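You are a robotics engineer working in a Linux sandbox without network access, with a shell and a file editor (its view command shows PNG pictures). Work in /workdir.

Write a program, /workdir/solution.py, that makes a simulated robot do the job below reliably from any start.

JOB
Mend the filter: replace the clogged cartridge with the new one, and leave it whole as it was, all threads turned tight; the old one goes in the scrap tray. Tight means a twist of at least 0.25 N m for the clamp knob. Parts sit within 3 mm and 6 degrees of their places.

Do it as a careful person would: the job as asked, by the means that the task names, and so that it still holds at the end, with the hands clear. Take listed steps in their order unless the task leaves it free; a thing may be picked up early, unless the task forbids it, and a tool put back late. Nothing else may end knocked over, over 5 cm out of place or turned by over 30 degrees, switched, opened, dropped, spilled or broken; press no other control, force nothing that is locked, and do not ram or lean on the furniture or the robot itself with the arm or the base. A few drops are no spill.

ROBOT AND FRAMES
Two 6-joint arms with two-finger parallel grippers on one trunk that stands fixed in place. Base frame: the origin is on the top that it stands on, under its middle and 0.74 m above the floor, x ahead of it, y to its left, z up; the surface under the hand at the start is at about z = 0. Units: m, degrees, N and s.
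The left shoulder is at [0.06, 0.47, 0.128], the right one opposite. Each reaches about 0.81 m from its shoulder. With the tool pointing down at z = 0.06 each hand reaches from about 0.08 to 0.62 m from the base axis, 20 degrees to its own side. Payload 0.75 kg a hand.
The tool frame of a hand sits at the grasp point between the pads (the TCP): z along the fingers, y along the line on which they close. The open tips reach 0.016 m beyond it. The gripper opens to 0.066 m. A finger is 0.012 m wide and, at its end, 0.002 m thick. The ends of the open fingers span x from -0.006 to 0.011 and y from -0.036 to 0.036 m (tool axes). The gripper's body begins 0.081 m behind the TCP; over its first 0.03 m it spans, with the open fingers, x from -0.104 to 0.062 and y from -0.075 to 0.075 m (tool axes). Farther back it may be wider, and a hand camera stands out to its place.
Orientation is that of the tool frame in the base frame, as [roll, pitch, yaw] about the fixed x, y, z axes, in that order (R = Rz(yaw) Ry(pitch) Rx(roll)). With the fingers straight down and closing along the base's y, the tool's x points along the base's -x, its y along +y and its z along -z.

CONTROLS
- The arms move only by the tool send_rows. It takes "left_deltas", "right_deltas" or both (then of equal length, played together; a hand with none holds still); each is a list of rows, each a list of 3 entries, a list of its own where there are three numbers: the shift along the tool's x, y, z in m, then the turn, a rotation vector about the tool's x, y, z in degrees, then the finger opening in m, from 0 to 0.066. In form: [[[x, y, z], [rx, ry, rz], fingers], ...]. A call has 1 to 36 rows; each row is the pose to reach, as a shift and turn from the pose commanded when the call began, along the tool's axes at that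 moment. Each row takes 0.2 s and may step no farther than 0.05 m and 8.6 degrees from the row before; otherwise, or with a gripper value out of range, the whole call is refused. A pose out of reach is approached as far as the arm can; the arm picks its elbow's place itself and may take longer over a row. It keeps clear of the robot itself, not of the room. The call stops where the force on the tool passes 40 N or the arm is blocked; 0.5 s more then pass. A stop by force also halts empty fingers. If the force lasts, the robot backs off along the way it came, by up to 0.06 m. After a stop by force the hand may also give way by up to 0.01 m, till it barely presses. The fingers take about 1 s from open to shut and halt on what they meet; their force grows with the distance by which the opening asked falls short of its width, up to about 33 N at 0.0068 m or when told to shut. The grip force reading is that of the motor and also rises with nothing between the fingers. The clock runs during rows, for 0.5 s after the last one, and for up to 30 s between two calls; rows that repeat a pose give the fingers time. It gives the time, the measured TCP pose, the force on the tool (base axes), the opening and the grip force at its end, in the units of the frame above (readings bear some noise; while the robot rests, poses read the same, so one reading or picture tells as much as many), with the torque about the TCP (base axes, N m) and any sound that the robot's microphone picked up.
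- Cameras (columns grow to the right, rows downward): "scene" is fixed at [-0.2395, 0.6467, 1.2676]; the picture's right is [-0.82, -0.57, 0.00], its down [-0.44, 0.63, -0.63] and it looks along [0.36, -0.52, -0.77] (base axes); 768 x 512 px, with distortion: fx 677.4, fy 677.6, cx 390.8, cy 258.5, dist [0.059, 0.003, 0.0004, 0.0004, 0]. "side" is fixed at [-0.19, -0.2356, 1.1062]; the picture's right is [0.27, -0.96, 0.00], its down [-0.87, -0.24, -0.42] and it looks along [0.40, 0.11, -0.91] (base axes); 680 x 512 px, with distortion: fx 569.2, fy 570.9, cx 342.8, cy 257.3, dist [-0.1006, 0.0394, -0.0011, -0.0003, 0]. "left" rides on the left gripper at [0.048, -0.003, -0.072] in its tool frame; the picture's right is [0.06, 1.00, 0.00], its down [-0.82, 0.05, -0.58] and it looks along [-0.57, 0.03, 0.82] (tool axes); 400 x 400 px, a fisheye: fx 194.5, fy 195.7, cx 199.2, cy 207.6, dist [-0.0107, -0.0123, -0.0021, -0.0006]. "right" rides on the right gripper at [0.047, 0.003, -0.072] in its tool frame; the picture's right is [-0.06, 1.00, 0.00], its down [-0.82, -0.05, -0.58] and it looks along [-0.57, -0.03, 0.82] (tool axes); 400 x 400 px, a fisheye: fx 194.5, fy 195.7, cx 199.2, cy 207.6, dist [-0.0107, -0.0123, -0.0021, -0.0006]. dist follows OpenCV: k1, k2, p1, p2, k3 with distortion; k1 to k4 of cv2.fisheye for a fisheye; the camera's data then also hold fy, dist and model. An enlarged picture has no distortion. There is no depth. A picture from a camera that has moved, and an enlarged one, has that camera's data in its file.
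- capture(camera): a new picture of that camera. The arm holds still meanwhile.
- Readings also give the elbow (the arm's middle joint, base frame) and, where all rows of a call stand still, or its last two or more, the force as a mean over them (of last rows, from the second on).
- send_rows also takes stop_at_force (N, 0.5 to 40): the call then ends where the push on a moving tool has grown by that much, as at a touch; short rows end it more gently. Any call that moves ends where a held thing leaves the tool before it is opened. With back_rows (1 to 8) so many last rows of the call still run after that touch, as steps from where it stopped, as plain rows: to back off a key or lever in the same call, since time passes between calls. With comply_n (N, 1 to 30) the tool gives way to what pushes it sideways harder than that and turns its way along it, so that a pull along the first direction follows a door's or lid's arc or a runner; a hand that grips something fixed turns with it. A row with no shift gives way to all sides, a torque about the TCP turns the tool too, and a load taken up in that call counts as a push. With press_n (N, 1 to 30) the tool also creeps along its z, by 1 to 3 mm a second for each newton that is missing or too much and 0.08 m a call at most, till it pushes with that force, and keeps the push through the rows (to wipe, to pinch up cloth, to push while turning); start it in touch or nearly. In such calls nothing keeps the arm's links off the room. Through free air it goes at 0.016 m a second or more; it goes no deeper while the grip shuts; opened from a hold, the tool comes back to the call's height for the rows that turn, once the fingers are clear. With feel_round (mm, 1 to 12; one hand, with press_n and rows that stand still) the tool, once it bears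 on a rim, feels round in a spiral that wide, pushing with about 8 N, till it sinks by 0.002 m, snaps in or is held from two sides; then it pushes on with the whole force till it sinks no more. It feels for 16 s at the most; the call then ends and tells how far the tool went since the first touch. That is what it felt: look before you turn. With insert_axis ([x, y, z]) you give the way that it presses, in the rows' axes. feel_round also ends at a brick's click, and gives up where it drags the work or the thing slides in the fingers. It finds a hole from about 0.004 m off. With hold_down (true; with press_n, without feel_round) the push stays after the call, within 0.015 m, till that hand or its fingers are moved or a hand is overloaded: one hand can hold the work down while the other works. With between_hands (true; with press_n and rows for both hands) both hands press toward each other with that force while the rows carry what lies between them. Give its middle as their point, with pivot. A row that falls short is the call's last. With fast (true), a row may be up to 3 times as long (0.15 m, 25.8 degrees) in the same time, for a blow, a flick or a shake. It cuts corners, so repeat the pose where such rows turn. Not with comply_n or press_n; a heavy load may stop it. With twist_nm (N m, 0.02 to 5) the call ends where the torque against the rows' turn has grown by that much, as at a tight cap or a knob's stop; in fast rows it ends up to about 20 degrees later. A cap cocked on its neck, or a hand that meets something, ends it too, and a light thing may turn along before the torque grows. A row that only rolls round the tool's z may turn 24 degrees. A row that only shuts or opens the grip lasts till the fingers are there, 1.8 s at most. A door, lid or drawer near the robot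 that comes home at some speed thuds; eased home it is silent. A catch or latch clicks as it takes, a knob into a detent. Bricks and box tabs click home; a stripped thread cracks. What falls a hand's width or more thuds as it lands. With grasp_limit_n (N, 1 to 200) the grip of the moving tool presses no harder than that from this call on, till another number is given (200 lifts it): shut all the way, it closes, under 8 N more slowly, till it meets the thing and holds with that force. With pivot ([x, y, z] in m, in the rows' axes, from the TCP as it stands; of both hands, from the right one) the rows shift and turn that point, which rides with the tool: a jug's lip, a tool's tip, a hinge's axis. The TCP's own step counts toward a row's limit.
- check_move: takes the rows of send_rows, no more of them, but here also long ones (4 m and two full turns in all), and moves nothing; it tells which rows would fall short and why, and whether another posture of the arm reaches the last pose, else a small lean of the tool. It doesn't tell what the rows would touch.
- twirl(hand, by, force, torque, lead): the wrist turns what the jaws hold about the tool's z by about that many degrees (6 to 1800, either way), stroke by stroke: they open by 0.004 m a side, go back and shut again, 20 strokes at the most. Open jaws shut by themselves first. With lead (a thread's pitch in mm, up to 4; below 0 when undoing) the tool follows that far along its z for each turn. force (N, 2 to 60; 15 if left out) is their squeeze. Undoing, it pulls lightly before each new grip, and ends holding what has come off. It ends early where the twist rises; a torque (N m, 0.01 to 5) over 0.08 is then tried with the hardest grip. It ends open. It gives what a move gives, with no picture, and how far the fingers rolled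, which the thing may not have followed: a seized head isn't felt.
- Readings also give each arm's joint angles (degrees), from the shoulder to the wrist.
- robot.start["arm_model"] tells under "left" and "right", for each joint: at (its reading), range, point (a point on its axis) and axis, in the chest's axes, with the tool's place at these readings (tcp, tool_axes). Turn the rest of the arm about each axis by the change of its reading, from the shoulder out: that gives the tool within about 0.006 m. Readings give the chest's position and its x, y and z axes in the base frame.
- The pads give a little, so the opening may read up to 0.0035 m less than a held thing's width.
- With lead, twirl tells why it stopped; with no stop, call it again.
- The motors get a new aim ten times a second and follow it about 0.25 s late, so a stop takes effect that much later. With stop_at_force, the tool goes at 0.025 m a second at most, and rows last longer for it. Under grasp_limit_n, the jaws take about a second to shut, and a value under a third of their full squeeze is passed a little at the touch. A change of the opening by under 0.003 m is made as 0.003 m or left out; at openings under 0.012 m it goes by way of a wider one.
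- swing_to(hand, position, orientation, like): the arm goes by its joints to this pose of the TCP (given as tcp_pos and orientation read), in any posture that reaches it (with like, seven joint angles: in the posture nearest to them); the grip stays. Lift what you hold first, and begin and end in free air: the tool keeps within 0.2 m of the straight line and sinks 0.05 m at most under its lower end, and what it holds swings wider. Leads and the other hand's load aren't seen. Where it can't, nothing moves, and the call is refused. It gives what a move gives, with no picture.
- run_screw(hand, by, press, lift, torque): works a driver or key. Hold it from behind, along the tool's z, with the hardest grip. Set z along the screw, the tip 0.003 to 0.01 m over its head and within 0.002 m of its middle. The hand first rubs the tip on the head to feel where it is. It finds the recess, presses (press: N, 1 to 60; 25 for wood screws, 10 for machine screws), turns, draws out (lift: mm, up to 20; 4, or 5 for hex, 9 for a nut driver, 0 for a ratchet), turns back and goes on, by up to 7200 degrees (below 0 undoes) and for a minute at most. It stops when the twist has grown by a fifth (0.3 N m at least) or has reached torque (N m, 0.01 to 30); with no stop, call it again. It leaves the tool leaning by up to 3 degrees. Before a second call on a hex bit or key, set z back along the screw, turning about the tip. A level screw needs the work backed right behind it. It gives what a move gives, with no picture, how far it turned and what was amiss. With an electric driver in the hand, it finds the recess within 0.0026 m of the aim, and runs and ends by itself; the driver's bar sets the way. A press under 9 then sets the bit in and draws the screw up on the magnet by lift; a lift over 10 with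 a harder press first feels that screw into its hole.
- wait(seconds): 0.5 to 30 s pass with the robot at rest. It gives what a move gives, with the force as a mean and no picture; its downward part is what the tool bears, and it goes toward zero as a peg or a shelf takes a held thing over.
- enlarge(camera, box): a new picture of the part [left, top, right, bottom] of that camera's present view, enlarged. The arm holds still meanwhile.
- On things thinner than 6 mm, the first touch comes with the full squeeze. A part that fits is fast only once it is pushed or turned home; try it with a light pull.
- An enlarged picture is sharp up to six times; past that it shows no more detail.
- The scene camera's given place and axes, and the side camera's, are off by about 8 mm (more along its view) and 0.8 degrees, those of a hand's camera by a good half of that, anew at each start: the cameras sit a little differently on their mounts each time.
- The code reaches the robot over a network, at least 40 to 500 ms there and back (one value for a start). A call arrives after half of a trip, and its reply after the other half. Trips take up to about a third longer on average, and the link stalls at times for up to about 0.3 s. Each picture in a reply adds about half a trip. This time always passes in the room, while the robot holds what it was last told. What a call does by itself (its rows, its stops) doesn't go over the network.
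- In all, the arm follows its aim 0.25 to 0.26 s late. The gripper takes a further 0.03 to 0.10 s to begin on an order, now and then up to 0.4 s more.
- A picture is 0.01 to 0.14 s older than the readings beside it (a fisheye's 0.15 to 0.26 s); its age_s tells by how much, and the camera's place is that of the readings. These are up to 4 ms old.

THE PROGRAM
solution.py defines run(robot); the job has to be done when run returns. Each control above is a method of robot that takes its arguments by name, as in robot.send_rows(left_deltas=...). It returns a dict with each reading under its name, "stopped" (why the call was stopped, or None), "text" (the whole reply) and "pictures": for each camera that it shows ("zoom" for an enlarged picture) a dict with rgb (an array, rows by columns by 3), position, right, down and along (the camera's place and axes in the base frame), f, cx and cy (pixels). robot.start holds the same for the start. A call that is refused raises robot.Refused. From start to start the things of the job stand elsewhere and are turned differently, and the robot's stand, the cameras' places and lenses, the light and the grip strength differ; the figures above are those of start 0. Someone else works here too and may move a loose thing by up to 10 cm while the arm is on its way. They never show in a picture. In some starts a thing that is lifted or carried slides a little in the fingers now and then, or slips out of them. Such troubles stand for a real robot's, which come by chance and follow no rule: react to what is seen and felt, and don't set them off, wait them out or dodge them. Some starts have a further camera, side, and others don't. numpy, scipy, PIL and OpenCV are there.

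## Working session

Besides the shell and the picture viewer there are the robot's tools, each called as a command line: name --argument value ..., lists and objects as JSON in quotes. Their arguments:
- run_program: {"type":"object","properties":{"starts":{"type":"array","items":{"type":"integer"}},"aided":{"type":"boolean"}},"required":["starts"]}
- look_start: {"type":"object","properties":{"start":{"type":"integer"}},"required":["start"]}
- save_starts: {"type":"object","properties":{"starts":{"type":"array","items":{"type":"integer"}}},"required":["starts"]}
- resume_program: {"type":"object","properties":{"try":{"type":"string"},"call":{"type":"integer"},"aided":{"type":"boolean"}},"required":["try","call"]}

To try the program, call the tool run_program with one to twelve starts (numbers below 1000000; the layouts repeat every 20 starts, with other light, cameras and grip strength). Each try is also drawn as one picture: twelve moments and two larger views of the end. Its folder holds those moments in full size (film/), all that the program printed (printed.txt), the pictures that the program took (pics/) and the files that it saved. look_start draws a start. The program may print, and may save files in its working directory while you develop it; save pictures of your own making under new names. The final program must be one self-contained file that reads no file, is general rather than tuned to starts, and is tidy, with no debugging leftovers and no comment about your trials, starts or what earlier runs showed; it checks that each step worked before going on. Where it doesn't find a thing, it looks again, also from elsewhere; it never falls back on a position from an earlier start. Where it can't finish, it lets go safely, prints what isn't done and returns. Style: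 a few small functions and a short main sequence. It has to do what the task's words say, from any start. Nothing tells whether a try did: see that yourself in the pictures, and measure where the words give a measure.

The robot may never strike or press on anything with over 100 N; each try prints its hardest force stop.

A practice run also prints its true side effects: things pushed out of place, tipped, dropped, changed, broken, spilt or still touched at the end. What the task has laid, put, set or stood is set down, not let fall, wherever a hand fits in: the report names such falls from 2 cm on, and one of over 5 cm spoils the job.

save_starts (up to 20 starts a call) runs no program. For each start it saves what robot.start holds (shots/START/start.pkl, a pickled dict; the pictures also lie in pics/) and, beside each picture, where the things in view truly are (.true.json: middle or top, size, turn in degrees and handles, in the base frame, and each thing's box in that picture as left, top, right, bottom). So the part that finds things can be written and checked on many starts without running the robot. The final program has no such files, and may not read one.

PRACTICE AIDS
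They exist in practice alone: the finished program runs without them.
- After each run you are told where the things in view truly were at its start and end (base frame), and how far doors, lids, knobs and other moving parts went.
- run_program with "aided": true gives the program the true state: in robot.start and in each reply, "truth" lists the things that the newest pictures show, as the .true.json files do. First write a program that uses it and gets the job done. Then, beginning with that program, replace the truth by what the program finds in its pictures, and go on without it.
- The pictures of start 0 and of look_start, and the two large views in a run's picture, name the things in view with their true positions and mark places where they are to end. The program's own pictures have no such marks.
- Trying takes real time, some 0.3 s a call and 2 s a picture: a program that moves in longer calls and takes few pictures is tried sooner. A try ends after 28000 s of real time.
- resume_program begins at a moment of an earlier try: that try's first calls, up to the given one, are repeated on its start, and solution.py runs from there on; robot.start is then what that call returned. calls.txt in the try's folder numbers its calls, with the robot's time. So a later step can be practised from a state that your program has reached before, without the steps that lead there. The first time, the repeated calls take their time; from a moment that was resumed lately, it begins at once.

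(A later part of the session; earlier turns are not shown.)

```bash
cd /workdir && cat > dump.py <<'E'
import json,pickle,glob
for s in range(20):
    d={}
    for f in glob.glob(f'shots/{s}/pics/*.true.json'):
        for t in json.load(open(f))['things']: d[t['name']]=t
    st=pickle.load(open(f'shots/{s}/start.pkl','rb'))
    print(s, list(st['pictures']), st['chest position'], st['left_tcp_pos'], st['right_tcp_pos'], st['pictures']['scene']['position'], st['pictures'].get('side',{}).get('position'))
    for n,t in sorted(d.items()):
        print('   ',n,{k:v for k,v in t.items() if k not in('name','box')})
E
python3 dump.py; python3 -c "
import pickle
st=pickle.load(open('shots/0/start.pkl','rb'))
for k,v in st.items():
    if k!='pictures': print(k,':',v)
print({k:v for k,v in st['pictures']['left'].items() if k!='rgb'})
"
```

```text
0 ['scene', 'right', 'left', 'side'] [-0.0001, 0.0, 0.1278] [0.3581, 0.3671, 0.3035] [0.3001, -0.4695, 0.3239] [-0.2395  0.6467  1.2676] [-0.19   -0.2356  1.1062]
    clamp knob {'centre': [0.185, 0.15, 0.144], 'size': [0.038, 0.038, 0.02], 'yaw': -90.0, 'tilt': 0, 'foot_top_z': [0.134, 0.154]}
    clogged cartridge {'centre': [0.185, 0.15, 0.066], 'size': [0.039, 0.039, 0.072], 'yaw': -90.0, 'tilt': 0, 'foot_top_z': [0.03, 0.102]}
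    filter bowl {'centre': [0.185, 0.15, 0.082], 'size': [0.058, 0.058, 0.104], 'yaw': -90.0, 'tilt': 0, 'foot_top_z': [0.03, 0.134]}
    leaflet {'centre': [0.492, 0.201, 0.133], 'size': [0.42, 0.193, 0.265], 'yaw': -97.0, 'tilt': 0, 'foot_top_z': [0.0, 0.265]}
    new cartridge {'centre': [0.152, 0.015, 0.036], 'size': [0.039, 0.039, 0.072], 'yaw': -60.0, 'tilt': 0, 'foot_top_z': [0.0, 0.072]}
    scrap tray {'top': [0.131, -0.143, 0.004], 'size': [0.118, 0.138], 'yaw': -175.0}
    spacer ring {'centre': [0.185, 0.15, 0.115], 'size': [0.026, 0.026, 0.02], 'yaw': -90.0, 'tilt': 0, 'foot_top_z': [0.105, 0.125]}
    strainer hood {'centre': [0.185, 0.15, 0.092], 'size': [0.046, 0.046, 0.027], 'yaw': -90.0, 'tilt': 0, 'foot_top_z': [0.078, 0.105]}
1 ['scene', 'right', 'left', 'side'] [-0.0001, -0.0002, 0.128] [0.2897, 0.2049, 0.3031] [0.3001, -0.4704, 0.3236] [-0.1821  0.3661  0.8188] [-0.1933 -0.2338  1.363 ]
    clamp knob {'centre': [0.185, 0.15, 0.144], 'size': [0.038, 0.038, 0.02], 'yaw': -90.0, 'tilt': 0, 'foot_top_z': [0.134, 0.154]}
    clogged cartridge {'centre': [0.185, 0.15, 0.066], 'size': [0.039, 0.039, 0.072], 'yaw': -90.0, 'tilt': 0, 'foot_top_z': [0.03, 0.102]}
    filter bowl {'centre': [0.185, 0.15, 0.082], 'size': [0.058, 0.058, 0.104], 'yaw': -90.0, 'tilt': 0, 'foot_top_z': [0.03, 0.134]}
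    leaflet {'centre': [0.463, 0.039, 0.133], 'size': [0.42, 0.193, 0.265], 'yaw': -84.0, 'tilt': 0, 'foot_top_z': [0.0, 0.265]}
    new cartridge {'centre': [0.235, -0.041, 0.036], 'size': [0.039, 0.039, 0.072], 'yaw': -127.0, 'tilt': 0, 'foot_top_z': [0.0, 0.072]}
    scrap tray {'centre': [0.195, -0.185, 0.018], 'size': [0.13, 0.15, 0.035], 'yaw': -90.0, 'tilt': 0, 'foot_top_z': [0.0, 0.035]}
    strainer hood {'centre': [0.185, 0.15, 0.092], 'size': [0.046, 0.046, 0.027], 'yaw': -90.0, 'tilt': 0, 'foot_top_z': [0.078, 0.105]}
2 ['scene', 'right', 'left', 'side'] [-0.0001, 0.0, 0.1279] [0.3062, 0.2862, 0.3036] [0.2824, -0.0541, 0.3016] [-0.4     0.7471  1.0697] [0.114  0.1698 1.0888]
    clamp knob {'centre': [0.285, 0.15, 0.144], 'size': [0.038, 0.038, 0.02], 'yaw': -90.0, 'tilt': 0, 'foot_top_z': [0.134, 0.154]}
    clogged cartridge {'centre': [0.285, 0.15, 0.066], 'size': [0.039, 0.039, 0.072], 'yaw': -90.0, 'tilt': 0, 'foot_top_z': [0.03, 0.102]}
    filter bowl {'centre': [0.285, 0.15, 0.082], 'size': [0.058, 0.058, 0.104], 'yaw': -90.0, 'tilt': 0, 'foot_top_z': [0.03, 0.134]}
    leaflet {'centre': [0.49, 0.196, 0.133], 'size': [0.42, 0.193, 0.265], 'yaw': -92.0, 'tilt': 0, 'foot_top_z': [0.0, 0.265]}
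    new cartridge {'centre': [0.141, 0.125, 0.036], 'size': [0.039, 0.039, 0.072], 'yaw': 161.0, 'tilt': 0, 'foot_top_z': [0.0, 0.072]}
    scrap tray {'centre': [0.295, -0.185, 0.018], 'size': [0.13, 0.15, 0.035], 'yaw': -90.0, 'tilt': 0, 'foot_top_z': [0.0, 0.035]}
    strainer hood {'centre': [0.285, 0.15, 0.092], 'size': [0.046, 0.046, 0.027], 'yaw': -90.0, 'tilt': 0, 'foot_top_z': [0.078, 0.105]}
3 ['scene', 'right', 'left', 'side'] [0.0, -0.0, 0.128] [0.2721, 0.227, 0.3036] [0.3, -0.4696, 0.3232] [-0.3745 -0.7204  1.1669] [ 0.0085 -0.2596  1.1045]
    clamp knob {'centre': [0.285, 0.15, 0.144], 'size': [0.038, 0.038, 0.02], 'yaw': -90.0, 'tilt': 0, 'foot_top_z': [0.134, 0.154]}
    clogged cartridge {'centre': [0.285, 0.15, 0.066], 'size': [0.039, 0.039, 0.072], 'yaw': -90.0, 'tilt': 0, 'foot_top_z': [0.03, 0.102]}
    filter bowl {'centre': [0.285, 0.15, 0.082], 'size': [0.058, 0.058, 0.104], 'yaw': -90.0, 'tilt': 0, 'foot_top_z': [0.03, 0.134]}
    leaflet {'centre': [0.478, 0.132, 0.133], 'size': [0.42, 0.193, 0.265], 'yaw': -94.0, 'tilt': 0, 'foot_top_z': [0.0, 0.265]}
    new cartridge {'centre': [0.319, 0.017, 0.036], 'size': [0.039, 0.039, 0.072], 'yaw': 128.0, 'tilt': 0, 'foot_top_z': [0.0, 0.072]}
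    scrap tray {'top': [0.218, -0.12, 0.004], 'size': [0.118, 0.138], 'yaw': 159.0}
    spacer ring {'centre': [0.285, 0.15, 0.115], 'size': [0.026, 0.026, 0.02], 'yaw': -90.0, 'tilt': 0, 'foot_top_z': [0.105, 0.125]}
    strainer hood {'centre': [0.285, 0.15, 0.092], 'size': [0.046, 0.046, 0.027], 'yaw': -90.0, 'tilt': 0, 'foot_top_z': [0.078, 0.105]}
4 ['scene', 'right', 'left', 'side'] [0.0001, -0.0, 0.1281] [0.3027, 0.1846, 0.3029] [0.3, -0.4705, 0.3236] [-0.4013 -0.5798  1.2915] [-0.0585  0.0382  1.1625]
    clamp knob {'centre': [0.285, 0.15, 0.144], 'size': [0.038, 0.038, 0.02], 'yaw': -90.0, 'tilt': 0, 'foot_top_z': [0.134, 0.154]}
    clogged cartridge {'centre': [0.285, 0.15, 0.066], 'size': [0.039, 0.039, 0.072], 'yaw': -90.0, 'tilt': 0, 'foot_top_z': [0.03, 0.102]}
    filter bowl {'centre': [0.285, 0.15, 0.082], 'size': [0.058, 0.058, 0.104], 'yaw': -90.0, 'tilt': 0, 'foot_top_z': [0.03, 0.134]}
    leaflet {'centre': [0.518, 0.197, 0.133], 'size': [0.42, 0.193, 0.265], 'yaw': -100.0, 'tilt': 0, 'foot_top_z': [0.0, 0.265]}
    new cartridge {'centre': [0.152, 0.035, 0.036], 'size': [0.039, 0.039, 0.072], 'yaw': -121.0, 'tilt': 0, 'foot_top_z': [0.0, 0.072]}
    scrap tray {'centre': [0.295, -0.185, 0.018], 'size': [0.13, 0.15, 0.035], 'yaw': -90.0, 'tilt': 0, 'foot_top_z': [0.0, 0.035]}
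    strainer hood {'centre': [0.285, 0.15, 0.092], 'size': [0.046, 0.046, 0.027], 'yaw': -90.0, 'tilt': 0, 'foot_top_z': [0.078, 0.105]}
5 ['scene', 'right', 'left', 'side'] [-0.0, 0.0001, 0.128] [0.3056, 0.2864, 0.3034] [0.3003, -0.4699, 0.3238] [-0.4674 -0.4226  0.8074] [0.0091 0.2092 1.4493]
    clamp knob {'centre': [0.185, 0.15, 0.144], 'size': [0.038, 0.038, 0.02], 'yaw': -90.0, 'tilt': 0, 'foot_top_z': [0.134, 0.154]}
    clogged cartridge {'centre': [0.185, 0.15, 0.066], 'size': [0.039, 0.039, 0.072], 'yaw': -90.0, 'tilt': 0, 'foot_top_z': [0.03, 0.102]}
    filter bowl {'centre': [0.185, 0.15, 0.082], 'size': [0.058, 0.058, 0.104], 'yaw': -90.0, 'tilt': 0, 'foot_top_z': [0.03, 0.134]}
    leaflet {'centre': [0.412, 0.126, 0.133], 'size': [0.42, 0.193, 0.265], 'yaw': -110.0, 'tilt': 0, 'foot_top_z': [0.0, 0.265]}
    new cartridge {'centre': [0.182, -0.02, 0.036], 'size': [0.039, 0.039, 0.072], 'yaw': -154.0, 'tilt': 0, 'foot_top_z': [0.0, 0.072]}
    scrap tray {'centre': [0.195, -0.185, 0.018], 'size': [0.13, 0.15, 0.035], 'yaw': -90.0, 'tilt': 0, 'foot_top_z': [0.0, 0.035]}
    spacer ring {'centre': [0.185, 0.15, 0.115], 'size': [0.026, 0.026, 0.02], 'yaw': -90.0, 'tilt': 0, 'foot_top_z': [0.105, 0.125]}
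    strainer hood {'centre': [0.185, 0.15, 0.092], 'size': [0.046, 0.046, 0.027], 'yaw': -90.0, 'tilt': 0, 'foot_top_z': [0.078, 0.105]}
6 ['scene', 'right', 'left', 'side'] [0.0, -0.0001, 0.1281] [0.2775, 0.2203, 0.3033] [0.2815, -0.0601, 0.3019] [-0.2813 -0.4883  0.6479] [-0.1055  0.0907  0.9637]
    clamp knob {'centre': [0.285, 0.15, 0.144], 'size': [0.038, 0.038, 0.02], 'yaw': -90.0, 'tilt': 0, 'foot_top_z': [0.134, 0.154]}
    clogged cartridge {'centre': [0.285, 0.15, 0.066], 'size': [0.039, 0.039, 0.072], 'yaw': -90.0, 'tilt': 0, 'foot_top_z': [0.03, 0.102]}
    filter bowl {'centre': [0.285, 0.15, 0.082], 'size': [0.058, 0.058, 0.104], 'yaw': -90.0, 'tilt': 0, 'foot_top_z': [0.03, 0.134]}
    leaflet {'centre': [0.454, 0.063, 0.133], 'size': [0.42, 0.193, 0.265], 'yaw': -97.0, 'tilt': 0, 'foot_top_z': [0.0, 0.265]}
    new cartridge {'centre': [0.211, -0.024, 0.036], 'size': [0.039, 0.039, 0.072], 'yaw': -51.0, 'tilt': 0, 'foot_top_z': [0.0, 0.072]}
    scrap tray {'centre': [0.232, -0.145, 0.018], 'size': [0.13, 0.15, 0.035], 'yaw': -87.0, 'tilt': 0, 'foot_top_z': [0.0, 0.035]}
    spacer ring {'centre': [0.285, 0.15, 0.115], 'size': [0.026, 0.026, 0.02], 'yaw': -90.0, 'tilt': 0, 'foot_top_z': [0.105, 0.125]}
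    strainer hood {'centre': [0.285, 0.15, 0.092], 'size': [0.046, 0.046, 0.027], 'yaw': -90.0, 'tilt': 0, 'foot_top_z': [0.078, 0.105]}
7 ['scene', 'right', 'left', 'side'] [-0.0001, 0.0001, 0.1279] [0.291, 0.202, 0.3032] [0.3, -0.4695, 0.3236] [-0.3126 -0.6753  1.2247] [-0.1001 -0.043   1.0846]
    clamp knob {'centre': [0.185, 0.15, 0.144], 'size': [0.038, 0.038, 0.02], 'yaw': -90.0, 'tilt': 0, 'foot_top_z': [0.134, 0.154]}
    clogged cartridge {'centre': [0.185, 0.15, 0.066], 'size': [0.039, 0.039, 0.072], 'yaw': -90.0, 'tilt': 0, 'foot_top_z': [0.03, 0.102]}
    filter bowl {'centre': [0.185, 0.15, 0.082], 'size': [0.058, 0.058, 0.104], 'yaw': -90.0, 'tilt': 0, 'foot_top_z': [0.03, 0.134]}
    leaflet {'centre': [0.407, 0.163, 0.133], 'size': [0.42, 0.193, 0.265], 'yaw': -80.0, 'tilt': 0, 'foot_top_z': [0.0, 0.265]}
    new cartridge {'centre': [0.178, -0.004, 0.036], 'size': [0.039, 0.039, 0.072], 'yaw': -76.0, 'tilt': 0, 'foot_top_z': [0.0, 0.072]}
    scrap tray {'centre': [0.195, -0.185, 0.018], 'size': [0.13, 0.15, 0.035], 'yaw': -90.0, 'tilt': 0, 'foot_top_z': [0.0, 0.035]}
    strainer hood {'centre': [0.185, 0.15, 0.092], 'size': [0.046, 0.046, 0.027], 'yaw': -90.0, 'tilt': 0, 'foot_top_z': [0.078, 0.105]}
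8 ['scene', 'right', 'left', 'side'] [-0.0001, 0.0, 0.1281] [0.2693, 0.1038, 0.3027] [0.2569, -0.1312, 0.3028] [-0.3339 -0.5285  0.7417] [ 0.3216 -0.0269  1.1119]
    clamp knob {'centre': [0.335, 0.1, 0.144], 'size': [0.038, 0.038, 0.02], 'yaw': -90.0, 'tilt': 0, 'foot_top_z': [0.134, 0.154]}
    clogged cartridge {'centre': [0.335, 0.1, 0.066], 'size': [0.039, 0.039, 0.072], 'yaw': -90.0, 'tilt': 0, 'foot_top_z': [0.03, 0.102]}
    filter bowl {'centre': [0.335, 0.1, 0.082], 'size': [0.058, 0.058, 0.104], 'yaw': -90.0, 'tilt': 0, 'foot_top_z': [0.03, 0.134]}
    leaflet {'centre': [0.621, 0.047, 0.133], 'size': [0.42, 0.193, 0.265], 'yaw': -96.0, 'tilt': 0, 'foot_top_z': [0.0, 0.265]}
    new cartridge {'centre': [0.13, -0.026, 0.036], 'size': [0.039, 0.039, 0.072], 'yaw': 33.0, 'tilt': 0, 'foot_top_z': [0.0, 0.072]}
    scrap tray {'centre': [0.345, -0.235, 0.018], 'size': [0.13, 0.15, 0.035], 'yaw': -90.0, 'tilt': 0, 'foot_top_z': [0.0, 0.035]}
    spacer ring {'centre': [0.335, 0.1, 0.115], 'size': [0.026, 0.026, 0.02], 'yaw': -90.0, 'tilt': 0, 'foot_top_z': [0.105, 0.125]}
    strainer hood {'centre': [0.335, 0.1, 0.092], 'size': [0.046, 0.046, 0.027], 'yaw': -90.0, 'tilt': 0, 'foot_top_z': [0.078, 0.105]}
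9 ['scene', 'right', 'left', 'side'] [-0.0001, 0.0001, 0.1282] [0.2712, 0.2293, 0.3325] [0.3001, -0.4693, 0.3232] [-0.133  -0.5249  0.9678] [-0.332   0.0085  1.4036]
    clamp knob {'centre': [0.185, 0.15, 0.144], 'size': [0.038, 0.038, 0.02], 'yaw': -90.0, 'tilt': 0, 'foot_top_z': [0.134, 0.154]}
    clogged cartridge {'centre': [0.185, 0.15, 0.066], 'size': [0.039, 0.039, 0.072], 'yaw': -90.0, 'tilt': 0, 'foot_top_z': [0.03, 0.102]}
    filter bowl {'centre': [0.185, 0.15, 0.082], 'size': [0.058, 0.058, 0.104], 'yaw': -90.0, 'tilt': 0, 'foot_top_z': [0.03, 0.134]}
    leaflet {'centre': [0.453, 0.24, 0.133], 'size': [0.42, 0.193, 0.265], 'yaw': -79.0, 'tilt': 0, 'foot_top_z': [0.0, 0.265]}
    new cartridge {'centre': [0.176, 0.002, 0.036], 'size': [0.039, 0.039, 0.072], 'yaw': 76.0, 'tilt': 0, 'foot_top_z': [0.0, 0.072]}
    scrap tray {'centre': [0.195, -0.185, 0.018], 'size': [0.13, 0.15, 0.035], 'yaw': -90.0, 'tilt': 0, 'foot_top_z': [0.0, 0.035]}
    strainer hood {'centre': [0.185, 0.15, 0.092], 'size': [0.046, 0.046, 0.027], 'yaw': -90.0, 'tilt': 0, 'foot_top_z': [0.078, 0.105]}
10 ['scene', 'right', 'left', 'side'] [-0.0, -0.0001, 0.128] [0.3068, 0.1764, 0.3028] [0.2999, -0.4702, 0.3235] [-0.1831  0.4211  0.9756] [-0.3792 -0.1273  1.4087]
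    clamp knob {'centre': [0.185, 0.15, 0.144], 'size': [0.038, 0.038, 0.02], 'yaw': -90.0, 'tilt': 0, 'foot_top_z': [0.134, 0.154]}
    clogged cartridge {'centre': [0.185, 0.15, 0.066], 'size': [0.039, 0.039, 0.072], 'yaw': -90.0, 'tilt': 0, 'foot_top_z': [0.03, 0.102]}
    filter bowl {'centre': [0.185, 0.15, 0.082], 'size': [0.058, 0.058, 0.104], 'yaw': -90.0, 'tilt': 0, 'foot_top_z': [0.03, 0.134]}
    leaflet {'centre': [0.436, 0.216, 0.133], 'size': [0.42, 0.193, 0.265], 'yaw': -92.0, 'tilt': 0, 'foot_top_z': [0.0, 0.265]}
    new cartridge {'centre': [0.206, -0.057, 0.036], 'size': [0.039, 0.039, 0.072], 'yaw': 116.0, 'tilt': 0, 'foot_top_z': [0.0, 0.072]}
    scrap tray {'centre': [0.195, -0.185, 0.018], 'size': [0.13, 0.15, 0.035], 'yaw': -90.0, 'tilt': 0, 'foot_top_z': [0.0, 0.035]}
    strainer hood {'centre': [0.185, 0.15, 0.092], 'size': [0.046, 0.046, 0.027], 'yaw': -90.0, 'tilt': 0, 'foot_top_z': [0.078, 0.105]}
11 ['scene', 'right', 'left', 'side'] [0.0, 0.0001, 0.1281] [0.2865, 0.2087, 0.303] [0.2816, -0.0581, 0.3025] [-0.91   -0.4084  1.3927] [-0.0449  0.352   1.0731]
    clamp knob {'centre': [0.185, 0.15, 0.144], 'size': [0.038, 0.038, 0.02], 'yaw': -90.0, 'tilt': 0, 'foot_top_z': [0.134, 0.154]}
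    clogged cartridge {'centre': [0.185, 0.15, 0.066], 'size': [0.039, 0.039, 0.072], 'yaw': -90.0, 'tilt': 0, 'foot_top_z': [0.03, 0.102]}
    filter bowl {'centre': [0.185, 0.15, 0.082], 'size': [0.058, 0.058, 0.104], 'yaw': -90.0, 'tilt': 0, 'foot_top_z': [0.03, 0.134]}
    leaflet {'centre': [0.425, 0.285, 0.133], 'size': [0.42, 0.193, 0.265], 'yaw': -107.0, 'tilt': 0, 'foot_top_z': [0.0, 0.265]}
    new cartridge {'centre': [0.143, -0.021, 0.036], 'size': [0.039, 0.039, 0.072], 'yaw': 43.0, 'tilt': 0, 'foot_top_z': [0.0, 0.072]}
    scrap tray {'centre': [0.195, -0.185, 0.018], 'size': [0.13, 0.15, 0.035], 'yaw': -90.0, 'tilt': 0, 'foot_top_z': [0.0, 0.035]}
    strainer hood {'centre': [0.185, 0.15, 0.092], 'size': [0.046, 0.046, 0.027], 'yaw': -90.0, 'tilt': 0, 'foot_top_z': [0.078, 0.105]}
12 ['scene', 'right', 'left', 'side'] [0.0001, -0.0, 0.1281] [0.2808, 0.2162, 0.3034] [0.2999, -0.4706, 0.3234] [-0.0783 -0.7065  0.8916] [-0.1069 -0.1061  1.1173]
    clamp knob {'centre': [0.235, 0.1, 0.144], 'size': [0.038, 0.038, 0.02], 'yaw': -90.0, 'tilt': 0, 'foot_top_z': [0.134, 0.154]}
    clogged cartridge {'centre': [0.235, 0.1, 0.066], 'size': [0.039, 0.039, 0.072], 'yaw': -90.0, 'tilt': 0, 'foot_top_z': [0.03, 0.102]}
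    filter bowl {'centre': [0.235, 0.1, 0.082], 'size': [0.058, 0.058, 0.104], 'yaw': -90.0, 'tilt': 0, 'foot_top_z': [0.03, 0.134]}
    leaflet {'centre': [0.554, 0.129, 0.133], 'size': [0.42, 0.193, 0.265], 'yaw': -86.0, 'tilt': 0, 'foot_top_z': [0.0, 0.265]}
    new cartridge {'centre': [0.138, 0.077, 0.036], 'size': [0.039, 0.039, 0.072], 'yaw': 120.0, 'tilt': 0, 'foot_top_z': [0.0, 0.072]}
    scrap tray {'centre': [0.178, -0.104, 0.018], 'size': [0.13, 0.15, 0.035], 'yaw': -34.0, 'tilt': 0, 'foot_top_z': [0.0, 0.035]}
    spacer ring {'centre': [0.235, 0.1, 0.115], 'size': [0.026, 0.026, 0.02], 'yaw': -90.0, 'tilt': 0, 'foot_top_z': [0.105, 0.125]}
    strainer hood {'centre': [0.235, 0.1, 0.092], 'size': [0.046, 0.046, 0.027], 'yaw': -90.0, 'tilt': 0, 'foot_top_z': [0.078, 0.105]}
13 ['scene', 'right', 'left', 'side'] [-0.0001, 0.0001, 0.1278] [0.3598, 0.348, 0.3032] [0.3001, -0.4694, 0.3234] [-0.2843 -0.6418  0.831 ] [-0.0338  0.044   1.1533]
    clamp knob {'centre': [0.235, 0.1, 0.144], 'size': [0.038, 0.038, 0.02], 'yaw': -90.0, 'tilt': 0, 'foot_top_z': [0.134, 0.154]}
    clogged cartridge {'centre': [0.235, 0.1, 0.066], 'size': [0.039, 0.039, 0.072], 'yaw': -90.0, 'tilt': 0, 'foot_top_z': [0.03, 0.102]}
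    filter bowl {'centre': [0.235, 0.1, 0.082], 'size': [0.058, 0.058, 0.104], 'yaw': -90.0, 'tilt': 0, 'foot_top_z': [0.03, 0.134]}
    leaflet {'centre': [0.534, 0.186, 0.133], 'size': [0.42, 0.193, 0.265], 'yaw': -93.0, 'tilt': 0, 'foot_top_z': [0.0, 0.265]}
    new cartridge {'centre': [0.153, 0.148, 0.036], 'size': [0.039, 0.039, 0.072], 'yaw': -39.0, 'tilt': 0, 'foot_top_z': [0.0, 0.072]}
    scrap tray {'top': [0.182, -0.116, 0.004], 'size': [0.118, 0.138], 'yaw': -5.0}
    spacer ring {'centre': [0.235, 0.1, 0.115], 'size': [0.026, 0.026, 0.02], 'yaw': -90.0, 'tilt': 0, 'foot_top_z': [0.105, 0.125]}
    strainer hood {'centre': [0.235, 0.1, 0.092], 'size': [0.046, 0.046, 0.027], 'yaw': -90.0, 'tilt': 0, 'foot_top_z': [0.078, 0.105]}
14 ['scene', 'right', 'left', 'side'] [-0.0, 0.0001, 0.128] [0.2953, 0.1964, 0.3034] [0.3003, -0.4704, 0.3239] [-0.5494 -0.8816  0.9361] [-0.1869  0.0387  1.1187]
    clamp knob {'centre': [0.235, 0.1, 0.144], 'size': [0.038, 0.038, 0.02], 'yaw': -90.0, 'tilt': 0, 'foot_top_z': [0.134, 0.154]}
    clogged cartridge {'centre': [0.235, 0.1, 0.066], 'size': [0.039, 0.039, 0.072], 'yaw': -90.0, 'tilt': 0, 'foot_top_z': [0.03, 0.102]}
    filter bowl {'centre': [0.235, 0.1, 0.082], 'size': [0.058, 0.058, 0.104], 'yaw': -90.0, 'tilt': 0, 'foot_top_z': [0.03, 0.134]}
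    leaflet {'centre': [0.515, 0.215, 0.133], 'size': [0.42, 0.193, 0.265], 'yaw': -102.0, 'tilt': 0, 'foot_top_z': [0.0, 0.265]}
    new cartridge {'centre': [0.332, 0.073, 0.036], 'size': [0.039, 0.039, 0.072], 'yaw': 114.0, 'tilt': 0, 'foot_top_z': [0.0, 0.072]}
    scrap tray {'centre': [0.176, -0.069, 0.018], 'size': [0.13, 0.15, 0.035], 'yaw': 21.0, 'tilt': 0, 'foot_top_z': [0.0, 0.035]}
    spacer ring {'centre': [0.235, 0.1, 0.115], 'size': [0.026, 0.026, 0.02], 'yaw': -90.0, 'tilt': 0, 'foot_top_z': [0.105, 0.125]}
    strainer hood {'centre': [0.235, 0.1, 0.092], 'size': [0.046, 0.046, 0.027], 'yaw': -90.0, 'tilt': 0, 'foot_top_z': [0.078, 0.105]}
15 ['scene', 'right', 'left', 'side'] [-0.0001, 0.0, 0.1281] [0.28, 0.2179, 0.3037] [0.3003, -0.4701, 0.3237] [-0.2192  0.3463  0.8792] [ 0.0137 -0.2039  1.0986]
    clamp knob {'centre': [0.285, 0.15, 0.144], 'size': [0.038, 0.038, 0.02], 'yaw': -90.0, 'tilt': 0, 'foot_top_z': [0.134, 0.154]}
    clogged cartridge {'centre': [0.285, 0.15, 0.066], 'size': [0.039, 0.039, 0.072], 'yaw': -90.0, 'tilt': 0, 'foot_top_z': [0.03, 0.102]}
    filter bowl {'centre': [0.285, 0.15, 0.082], 'size': [0.058, 0.058, 0.104], 'yaw': -90.0, 'tilt': 0, 'foot_top_z': [0.03, 0.134]}
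    leaflet {'centre': [0.536, 0.151, 0.133], 'size': [0.42, 0.193, 0.265], 'yaw': -75.0, 'tilt': 0, 'foot_top_z': [0.0, 0.265]}
    new cartridge {'centre': [0.174, 0.036, 0.036], 'size': [0.039, 0.039, 0.072], 'yaw': 171.0, 'tilt': 0, 'foot_top_z': [0.0, 0.072]}
    scrap tray {'centre': [0.295, -0.185, 0.018], 'size': [0.13, 0.15, 0.035], 'yaw': -90.0, 'tilt': 0, 'foot_top_z': [0.0, 0.035]}
    strainer hood {'centre': [0.285, 0.15, 0.092], 'size': [0.046, 0.046, 0.027], 'yaw': -90.0, 'tilt': 0, 'foot_top_z': [0.078, 0.105]}
16 ['scene', 'right', 'left', 'side'] [-0.0001, -0.0001, 0.1279] [0.3069, 0.2852, 0.3037] [0.3002, -0.4705, 0.3238] [-0.3688 -0.5818  0.8533] [-0.3661 -0.018   1.4615]
    clamp knob {'centre': [0.185, 0.15, 0.144], 'size': [0.038, 0.038, 0.02], 'yaw': -90.0, 'tilt': 0, 'foot_top_z': [0.134, 0.154]}
    clogged cartridge {'centre': [0.185, 0.15, 0.066], 'size': [0.039, 0.039, 0.072], 'yaw': -90.0, 'tilt': 0, 'foot_top_z': [0.03, 0.102]}
    filter bowl {'centre': [0.185, 0.15, 0.082], 'size': [0.058, 0.058, 0.104], 'yaw': -90.0, 'tilt': 0, 'foot_top_z': [0.03, 0.134]}
    leaflet {'centre': [0.494, 0.282, 0.133], 'size': [0.42, 0.193, 0.265], 'yaw': -92.0, 'tilt': 0, 'foot_top_z': [0.0, 0.265]}
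    new cartridge {'centre': [0.153, 0.025, 0.036], 'size': [0.039, 0.039, 0.072], 'yaw': 100.0, 'tilt': 0, 'foot_top_z': [0.0, 0.072]}
    scrap tray {'centre': [0.195, -0.185, 0.018], 'size': [0.13, 0.15, 0.035], 'yaw': -90.0, 'tilt': 0, 'foot_top_z': [0.0, 0.035]}
    spacer ring {'centre': [0.185, 0.15, 0.115], 'size': [0.026, 0.026, 0.02], 'yaw': -90.0, 'tilt': 0, 'foot_top_z': [0.105, 0.125]}
    strainer hood {'centre': [0.185, 0.15, 0.092], 'size': [0.046, 0.046, 0.027], 'yaw': -90.0, 'tilt': 0, 'foot_top_z': [0.078, 0.105]}
17 ['scene', 'right', 'left', 'side'] [0.0001, 0.0001, 0.128] [0.3077, 0.2852, 0.3493] [0.3001, -0.4696, 0.3238] [-0.1033 -0.6169  0.9174] [-0.02    0.0642  1.0974]
    clamp knob {'centre': [0.185, 0.15, 0.144], 'size': [0.038, 0.038, 0.02], 'yaw': -90.0, 'tilt': 0, 'foot_top_z': [0.134, 0.154]}
    clogged cartridge {'centre': [0.185, 0.15, 0.066], 'size': [0.039, 0.039, 0.072], 'yaw': -90.0, 'tilt': 0, 'foot_top_z': [0.03, 0.102]}
    filter bowl {'centre': [0.185, 0.15, 0.082], 'size': [0.058, 0.058, 0.104], 'yaw': -90.0, 'tilt': 0, 'foot_top_z': [0.03, 0.134]}
    leaflet {'centre': [0.403, 0.137, 0.133], 'size': [0.42, 0.193, 0.265], 'yaw': -85.0, 'tilt': 0, 'foot_top_z': [0.0, 0.265]}
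    new cartridge {'centre': [0.135, 0.002, 0.036], 'size': [0.039, 0.039, 0.072], 'yaw': -123.0, 'tilt': 0, 'foot_top_z': [0.0, 0.072]}
    scrap tray {'centre': [0.195, -0.185, 0.018], 'size': [0.13, 0.15, 0.035], 'yaw': -90.0, 'tilt': 0, 'foot_top_z': [0.0, 0.035]}
    spacer ring {'centre': [0.185, 0.15, 0.115], 'size': [0.026, 0.026, 0.02], 'yaw': -90.0, 'tilt': 0, 'foot_top_z': [0.105, 0.125]}
    strainer hood {'centre': [0.185, 0.15, 0.092], 'size': [0.046, 0.046, 0.027], 'yaw': -90.0, 'tilt': 0, 'foot_top_z': [0.078, 0.105]}
18 ['scene', 'right', 'left', 'side'] [0.0001, 0.0001, 0.1279] [0.2973, 0.2959, 0.304] [0.3002, -0.4699, 0.3241] [-0.1544  0.8694  1.1597] [ 0.1575 -0.109   1.1889]
    clamp knob {'centre': [0.185, 0.15, 0.144], 'size': [0.038, 0.038, 0.02], 'yaw': -90.0, 'tilt': 0, 'foot_top_z': [0.134, 0.154]}
    clogged cartridge {'centre': [0.185, 0.15, 0.066], 'size': [0.039, 0.039, 0.072], 'yaw': -90.0, 'tilt': 0, 'foot_top_z': [0.03, 0.102]}
    filter bowl {'centre': [0.185, 0.15, 0.082], 'size': [0.058, 0.058, 0.104], 'yaw': -90.0, 'tilt': 0, 'foot_top_z': [0.03, 0.134]}
    leaflet {'centre': [0.39, 0.269, 0.133], 'size': [0.42, 0.193, 0.265], 'yaw': -99.0, 'tilt': 0, 'foot_top_z': [0.0, 0.265]}
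    new cartridge {'centre': [0.16, 0.043, 0.036], 'size': [0.039, 0.039, 0.072], 'yaw': 124.0, 'tilt': 0, 'foot_top_z': [0.0, 0.072]}
    scrap tray {'centre': [0.195, -0.185, 0.018], 'size': [0.13, 0.15, 0.035], 'yaw': -90.0, 'tilt': 0, 'foot_top_z': [0.0, 0.035]}
    strainer hood {'centre': [0.185, 0.15, 0.092], 'size': [0.046, 0.046, 0.027], 'yaw': -90.0, 'tilt': 0, 'foot_top_z': [0.078, 0.105]}
19 ['scene', 'right', 'left', 'side'] [-0.0002, 0.0, 0.1278] [0.2668, 0.1111, 0.3022] [0.2649, -0.1136, 0.3019] [-0.2214 -0.3524  0.8298] [0.6565 0.7026 0.3552]
    clamp knob {'centre': [0.115, -0.1, 0.144], 'size': [0.038, 0.038, 0.02], 'yaw': 90.0, 'tilt': 0, 'foot_top_z': [0.134, 0.154]}
    clogged cartridge {'centre': [0.115, -0.1, 0.066], 'size': [0.039, 0.039, 0.072], 'yaw': 90.0, 'tilt': 0, 'foot_top_z': [0.03, 0.102]}
    filter bowl {'centre': [0.115, -0.1, 0.082], 'size': [0.058, 0.058, 0.104], 'yaw': 90.0, 'tilt': 0, 'foot_top_z': [0.03, 0.134]}
    new cartridge {'centre': [0.148, 0.027, 0.036], 'size': [0.039, 0.039, 0.072], 'yaw': -74.0, 'tilt': 0, 'foot_top_z': [0.0, 0.072]}
    scrap tray {'centre': [0.105, 0.235, 0.018], 'size': [0.13, 0.15, 0.035], 'yaw': 90.0, 'tilt': 0, 'foot_top_z': [0.0, 0.035]}
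    spacer ring {'centre': [0.115, -0.1, 0.115], 'size': [0.026, 0.026, 0.02], 'yaw': 90.0, 'tilt': 0, 'foot_top_z': [0.105, 0.125]}
    strainer hood {'centre': [0.115, -0.1, 0.092], 'size': [0.046, 0.046, 0.027], 'yaw': 90.0, 'tilt': 0, 'foot_top_z': [0.078, 0.105]}
stopped : None
text : time_s: 0.0
left_tcp_pos: [0.3581, 0.3671, 0.3035]
left_orientation: [179.5, -1.1, -180.0]
left_ft_force: [0.1, 0.6, 0.1]
left_moment: [-0.03, -0.03, -0.07]
left_gripper_width: 0.0659
left_finger_force: 0.1
left_joint angles: [19.1, -6.0, 0.0, 82.4, -0.1, 104.8, 19.0]
left_elbow: [0.0858, 0.461, 0.433]
right_tcp_pos: [0.3001, -0.4695, 0.3239]
right_orientation: [-179.9, -1.0, -179.5]
right_ft_force: [-0.9, 0.2, -0.2]
right_moment: [0.0, 0.01, -0.03]
right_gripper_width: 0.0659
right_finger_force: 0.0
right_joint angles: [0.2, -19.1, 0.0, 91.1, -0.1, 109.0, -0.3]
right_elbow: [0.0181, -0.4699, 0.431]
chest position: [-0.0001, 0.0, 0.1278]
chest axes: [[1.0, 0.0, 0.0], [0.0, 1.0, 0.0], [0.0, 0.0, 1.0]]
time_s : 0.0
left_tcp_pos : [0.3581, 0.3671, 0.3035]
left_orientation : [179.5, -1.1, -180.0]
left_ft_force : [0.1, 0.6, 0.1]
left_moment : [-0.03, -0.03, -0.07]
left_gripper_width : 0.0659
left_finger_force : 0.1
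left_joint angles : [19.1, -6.0, 0.0, 82.4, -0.1, 104.8, 19.0]
left_elbow : [0.0858, 0.461, 0.433]
right_tcp_pos : [0.3001, -0.4695, 0.3239]
right_orientation : [-179.9, -1.0, -179.5]
right_ft_force : [-0.9, 0.2, -0.2]
right_moment : [0.0, 0.01, -0.03]
right_gripper_width : 0.0659
right_finger_force : 0.0
right_joint angles : [0.2, -19.1, 0.0, 91.1, -0.1, 109.0, -0.3]
right_elbow : [0.0181, -0.4699, 0.431]
chest position : [-0.0001, 0.0, 0.1278]
chest axes : [[1.0, 0.0, 0.0], [0.0, 1.0, 0.0], [0.0, 0.0, 1.0]]
arm_model : {'left': {'at': [19.08, -5.99, 0.01, 82.37, -0.07, 104.82, 19.0], 'range': [[-175.0, 175.0], [-104.0, 70.0], [0.0, 0.0], [2.0, 178.0], [-175.0, 175.0], [-105.0, 126.0], [-175.0, 175.0]], 'point': [[0.06, 0.47, -0.048], [0.06, 0.47, 0.0], [0.06, 0.47, 0.0], [0.0864, 0.4609, 0.3046], [0.2701, 0.3973, 0.3517], [0.3619, 0.3656, 0.3753], [0.3599, 0.3664, 0.2705]], 'axis': [[0.0, 0.0, -1.0], [0.3269, 0.9451, 0.0], [0.0, 0.0, 0.0], [0.3269, 0.9451, 0.0], [-0.9185, 0.3177, -0.2355], [0.3267, 0.9451, 0.0011], [0.0195, -0.0079, 0.9998]], 'slides': [False, False, False, False, False, False, False], 'tcp': [0.3581, 0.3671, 0.1756], 'tool_axes': [[-0.9998, 0.0002, 0.0187], [0.0004, 1.0, 0.0079], [-0.0187, 0.0079, -0.9998]]}, 'right': {'at': [0.23, -19.06, 0.0, 91.1, -0.11, 109.0, -0.33], 'range': [[-175.0, 175.0], [-104.0, 70.0], [0.0, 0.0], [2.0, 178.0], [-175.0, 175.0], [-105.0, 126.0], [-175.0, 175.0]], 'point': [[0.06, -0.47, -0.048], [0.06, -0.47, 0.0], [0.06, -0.47, 0.0], [0.0183, -0.4702, 0.303], [0.2086, -0.4694, 0.3647], [0.3037, -0.469, 0.3955], [0.3018, -0.4692, 0.2908]], 'axis': [[0.0, 0.0, 1.0], [-0.004, 1.0, 0.0], [0.0, 0.0, 0.0], [-0.004, 1.0, 0.0], [0.9513, 0.0038, 0.3084], [-0.0034, 1.0, -0.0018], [-0.0182, -0.0019, -0.9998]], 'slides': [False, False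, False, False, False, False, False], 'tcp': [0.3001, -0.4694, 0.1958], 'tool_axes': [[-0.9998, -0.0083, 0.0174], [-0.0084, 1.0, -0.0017], [-0.0174, -0.0019, -0.9998]]}}
{'position': array([0.313 , 0.3642, 0.3757]), 'right': array([-0.0599,  0.9982,  0.0083]), 'down': array([0.8266, 0.045 , 0.561 ]), 'along': array([ 0.5596,  0.0405, -0.8278]), 'f': 194.5, 'cx': 199.2, 'cy': 207.6, 'fy': 195.7, 'dist': array([-0.0107, -0.0123, -0.0021, -0.0006]), 'model': 'fisheye', 'age_s': 0.221}
```

```bash
cd /workdir && mkdir -p v && cat > mont.py <<'E'
import sys,cv2,numpy as np
def mont(files,out,cols,scale=1.0,crop=None):
    ims=[]
    for f in files:
        im=cv2.imread(f) if isinstance(f,str) else f
        if crop: im=im[crop[1]:crop[3],crop[0]:crop[2]]
        if scale!=1: im=cv2.resize(im,None,fx=scale,fy=scale,interpolation=cv2.INTER_AREA if scale<1 else cv2.INTER_CUBIC)
        im=im.copy()
        if isinstance(f,str): cv2.putText(im,f[-28:],(2,12),0,0.4,(0,255,255),1)
        ims.append(im)
    h=max(i.shape[0] for i in ims); w=max(i.shape[1] for i in ims)
    rows=(len(ims)+cols-1)//cols
    M=np.zeros((rows*h,cols*w,3),np.uint8)
    for k,i in enumerate(ims): M[k//cols*h:k//cols*h+i.shape[0],k%cols*w:k%cols*w+i.shape[1]]=i
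    cv2.imwrite(out,M)
if __name__=='__main__':
    mont(sys.argv[4:],sys.argv[1],int(sys.argv[2]),float(sys.argv[3]))
E
python3 mont.py v/a.png 4 0.6 $(for i in $(seq 0 19); do echo shots/$i/pics/000_scene.png; done)
python3 mont.py v/b.png 4 0.6 $(for i in $(seq 0 19); do echo shots/$i/pics/000_side.png; done)
cat > solution.py <<'E'
def run(robot):
    robot.enlarge(camera='side', box=[135,20,345,220])
    robot.enlarge(camera='side', box=[135,35,235,125])
    robot.enlarge(camera='side', box=[225,60,335,160])
    robot.enlarge(camera='side', box=[135,100,235,190])
    robot.enlarge(camera='side', box=[220,125,320,215])
    robot.enlarge(camera='side', box=[170,220,290,320])
    robot.enlarge(camera='scene', box=[310,335,430,450])
E
```

```text
(no output)
```

run_program --starts '[0]' --aided true

```text
start 0: the program ran to its end; ended at 1 s after 7 calls; force stops 0; side effects: none; picture: runs/002_start0/film.png
truly, at the start (base frame, m): new cartridge middle [0.152, 0.015, 0.036], turned -60.0 degrees; strainer hood middle [0.185, 0.15, 0.092], turned -90.0 degrees; spacer ring middle [0.185, 0.15, 0.115], turned -90.0 degrees; filter bowl middle [0.185, 0.15, 0.082], turned -90.0 degrees; clamp knob middle [0.185, 0.15, 0.144], turned -90.0 degrees; clogged cartridge middle [0.185, 0.15, 0.066], turned -90.0 degrees; scrap tray top [0.131, -0.143, 0.004], turned -175.0 degrees; leaflet middle [0.492, 0.201, 0.133], turned -97.0 degrees
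truly, at the end (base frame, m): new cartridge middle [0.152, 0.015, 0.036], turned -60.0 degrees; strainer hood middle [0.185, 0.15, 0.092], turned -90.0 degrees; spacer ring middle [0.185, 0.15, 0.115], turned -90.0 degrees; filter bowl middle [0.185, 0.15, 0.082], turned -90.0 degrees; clamp knob middle [0.185, 0.15, 0.144], turned -90.0 degrees; clogged cartridge middle [0.185, 0.15, 0.066], turned -90.0 degrees; scrap tray top [0.131, -0.143, 0.004], turned -175.0 degrees; leaflet middle [0.492, 0.201, 0.133], turned -97.0 degrees
```

View /workdir/v/a.png

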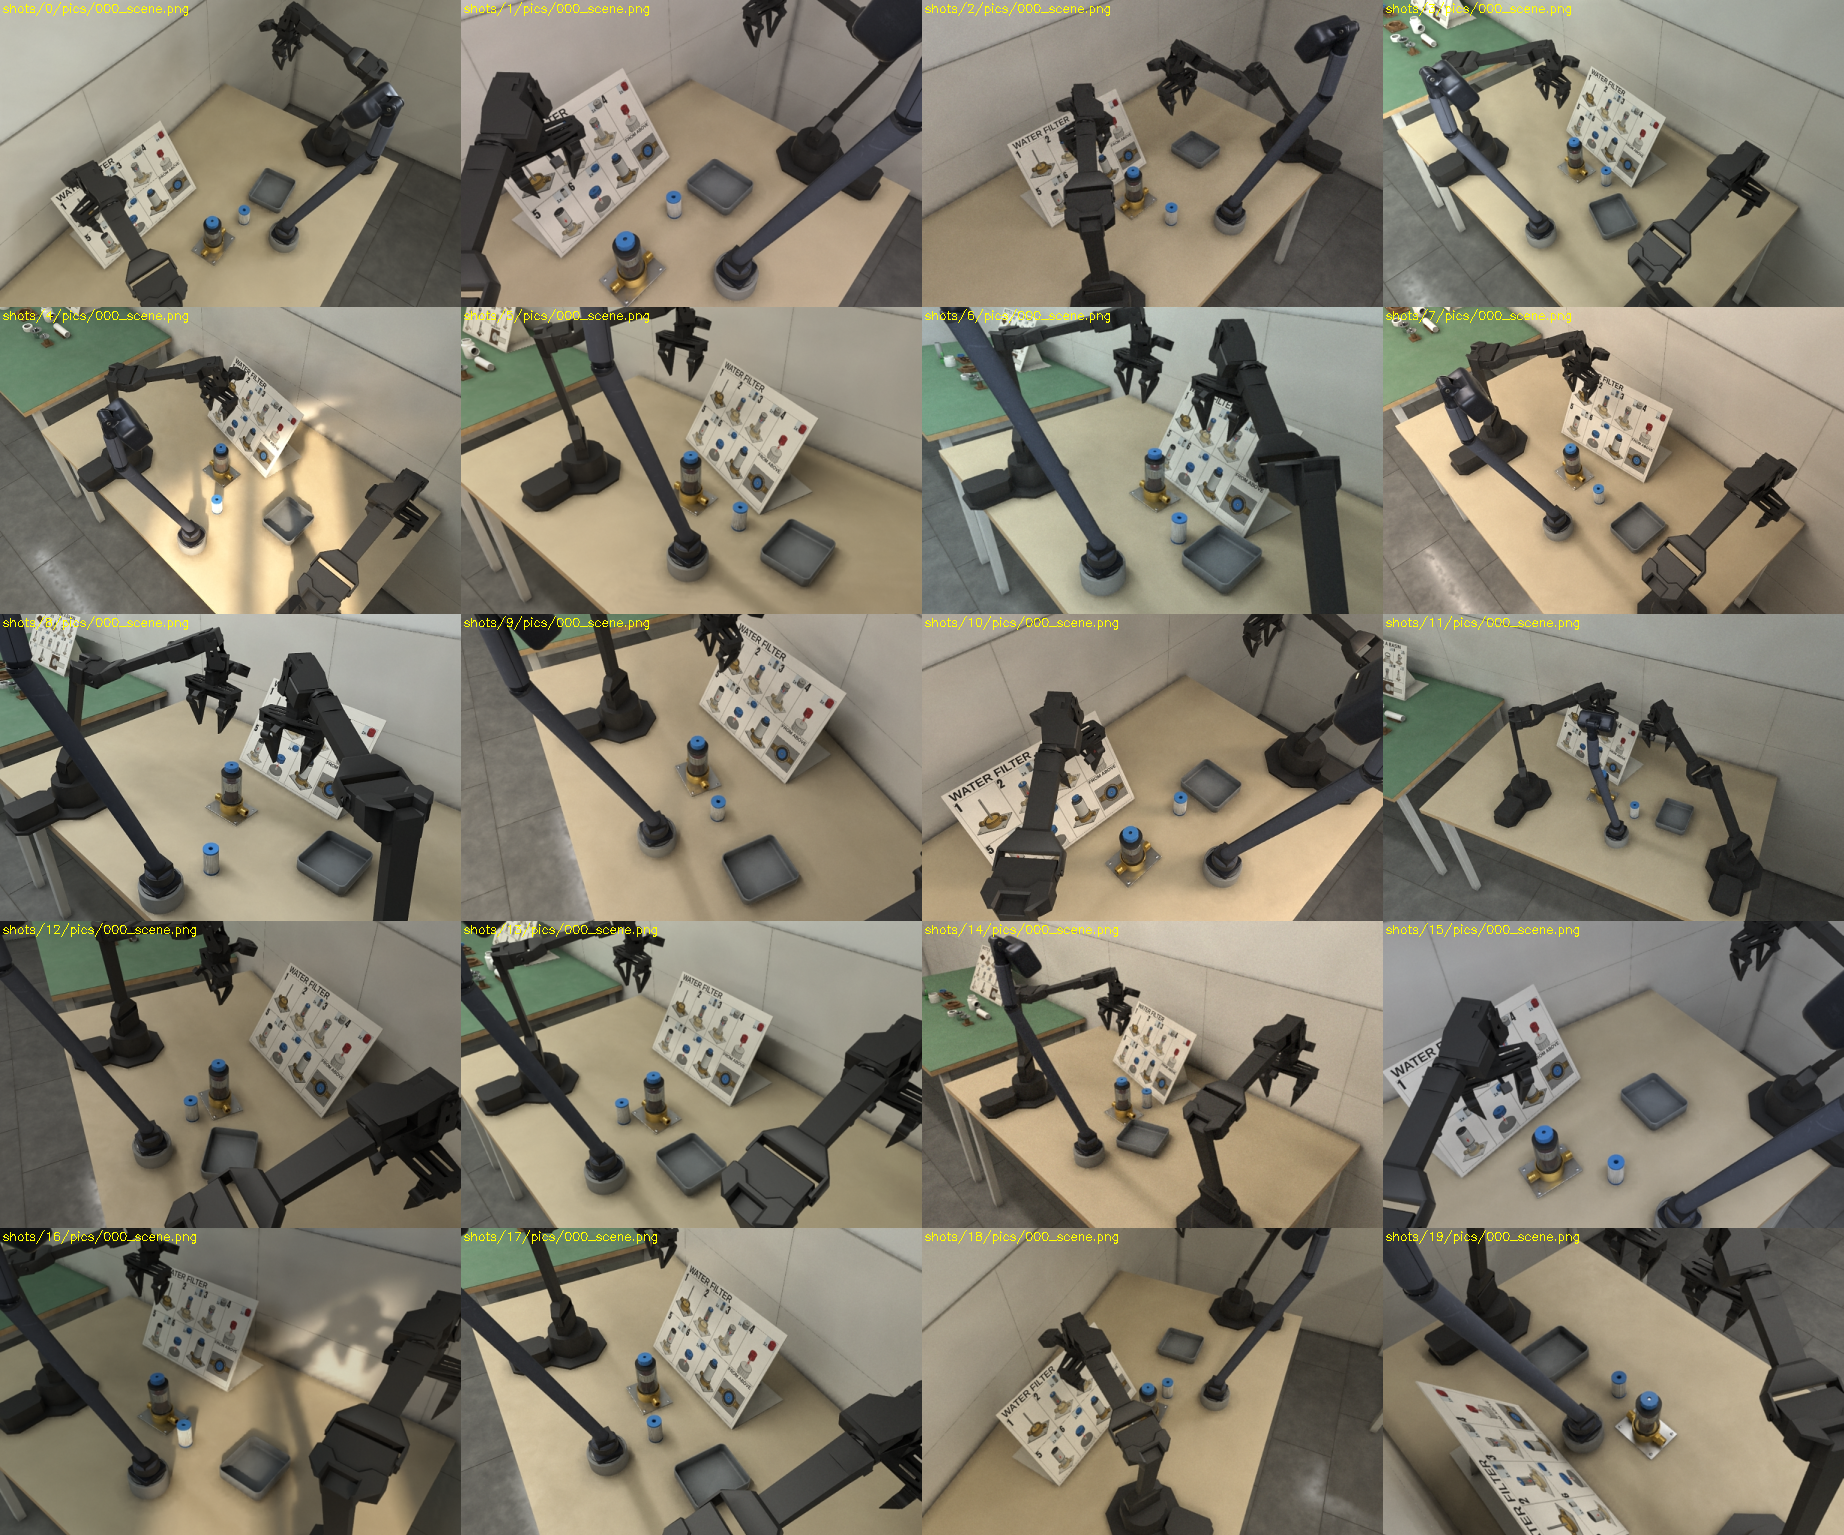

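```bash
cd /workdir && ls -R runs/002_start0; cat runs/002_start0/calls.txt; cat runs/002_start0/pics/001*json; python3 -c "
import cv2,glob
for f in sorted(glob.glob('runs/002_start0/pics/*.png')): print(f,cv2.imread(f).shape)"; python3 mont.py v/a.png 3 1 runs/002_start0/pics/00[2-7]*zoom*.png
```

```text
runs/002_start0:
calls.txt
film
film.png
pics
printed.txt
solution.py

runs/002_start0/film:
00_0s.png
01_0s.png
02_0s.png
03_0s.png
04_0s.png
05_0s.png
06_1s.png
07_1s.png
08_1s.png
09_1s.png
10_1s.png
11_1s.png

runs/002_start0/pics:
000_left.json
000_left.png
000_right.json
000_right.png
000_scene.json
000_scene.png
000_side.json
000_side.png
001_zoom.json
001_zoom.png
002_zoom.json
002_zoom.png
003_zoom.json
003_zoom.png
004_zoom.json
004_zoom.png
005_zoom.json
005_zoom.png
006_zoom.json
006_zoom.png
007_zoom.json
007_zoom.png
1 0.1 s enlarge
2 0.3 s enlarge
3 0.4 s enlarge
4 0.5 s enlarge
5 0.7 s enlarge
6 0.9 s enlarge
7 1.1 s enlarge
{"position": [-0.19, -0.2356, 1.1062], "right": [0.2687, -0.9632, 0.0], "down": [-0.8746, -0.244, -0.419], "along": [0.4036, 0.1126, -0.908], "f": 1418.9, "cx": 603.2, "cy": 605.7, "age_s": 0.019}runs/002_start0/pics/000_left.png (400, 400, 3)
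runs/002_start0/pics/000_right.png (400, 400, 3)
runs/002_start0/pics/000_scene.png (512, 768, 3)
runs/002_start0/pics/000_side.png (512, 680, 3)
runs/002_start0/pics/001_zoom.png (513, 680, 3)
runs/002_start0/pics/002_zoom.png (513, 680, 3)
runs/002_start0/pics/003_zoom.png (513, 680, 3)
runs/002_start0/pics/004_zoom.png (513, 680, 3)
runs/002_start0/pics/005_zoom.png (513, 680, 3)
runs/002_start0/pics/006_zoom.png (513, 680, 3)
runs/002_start0/pics/007_zoom.png (512, 768, 3)
```

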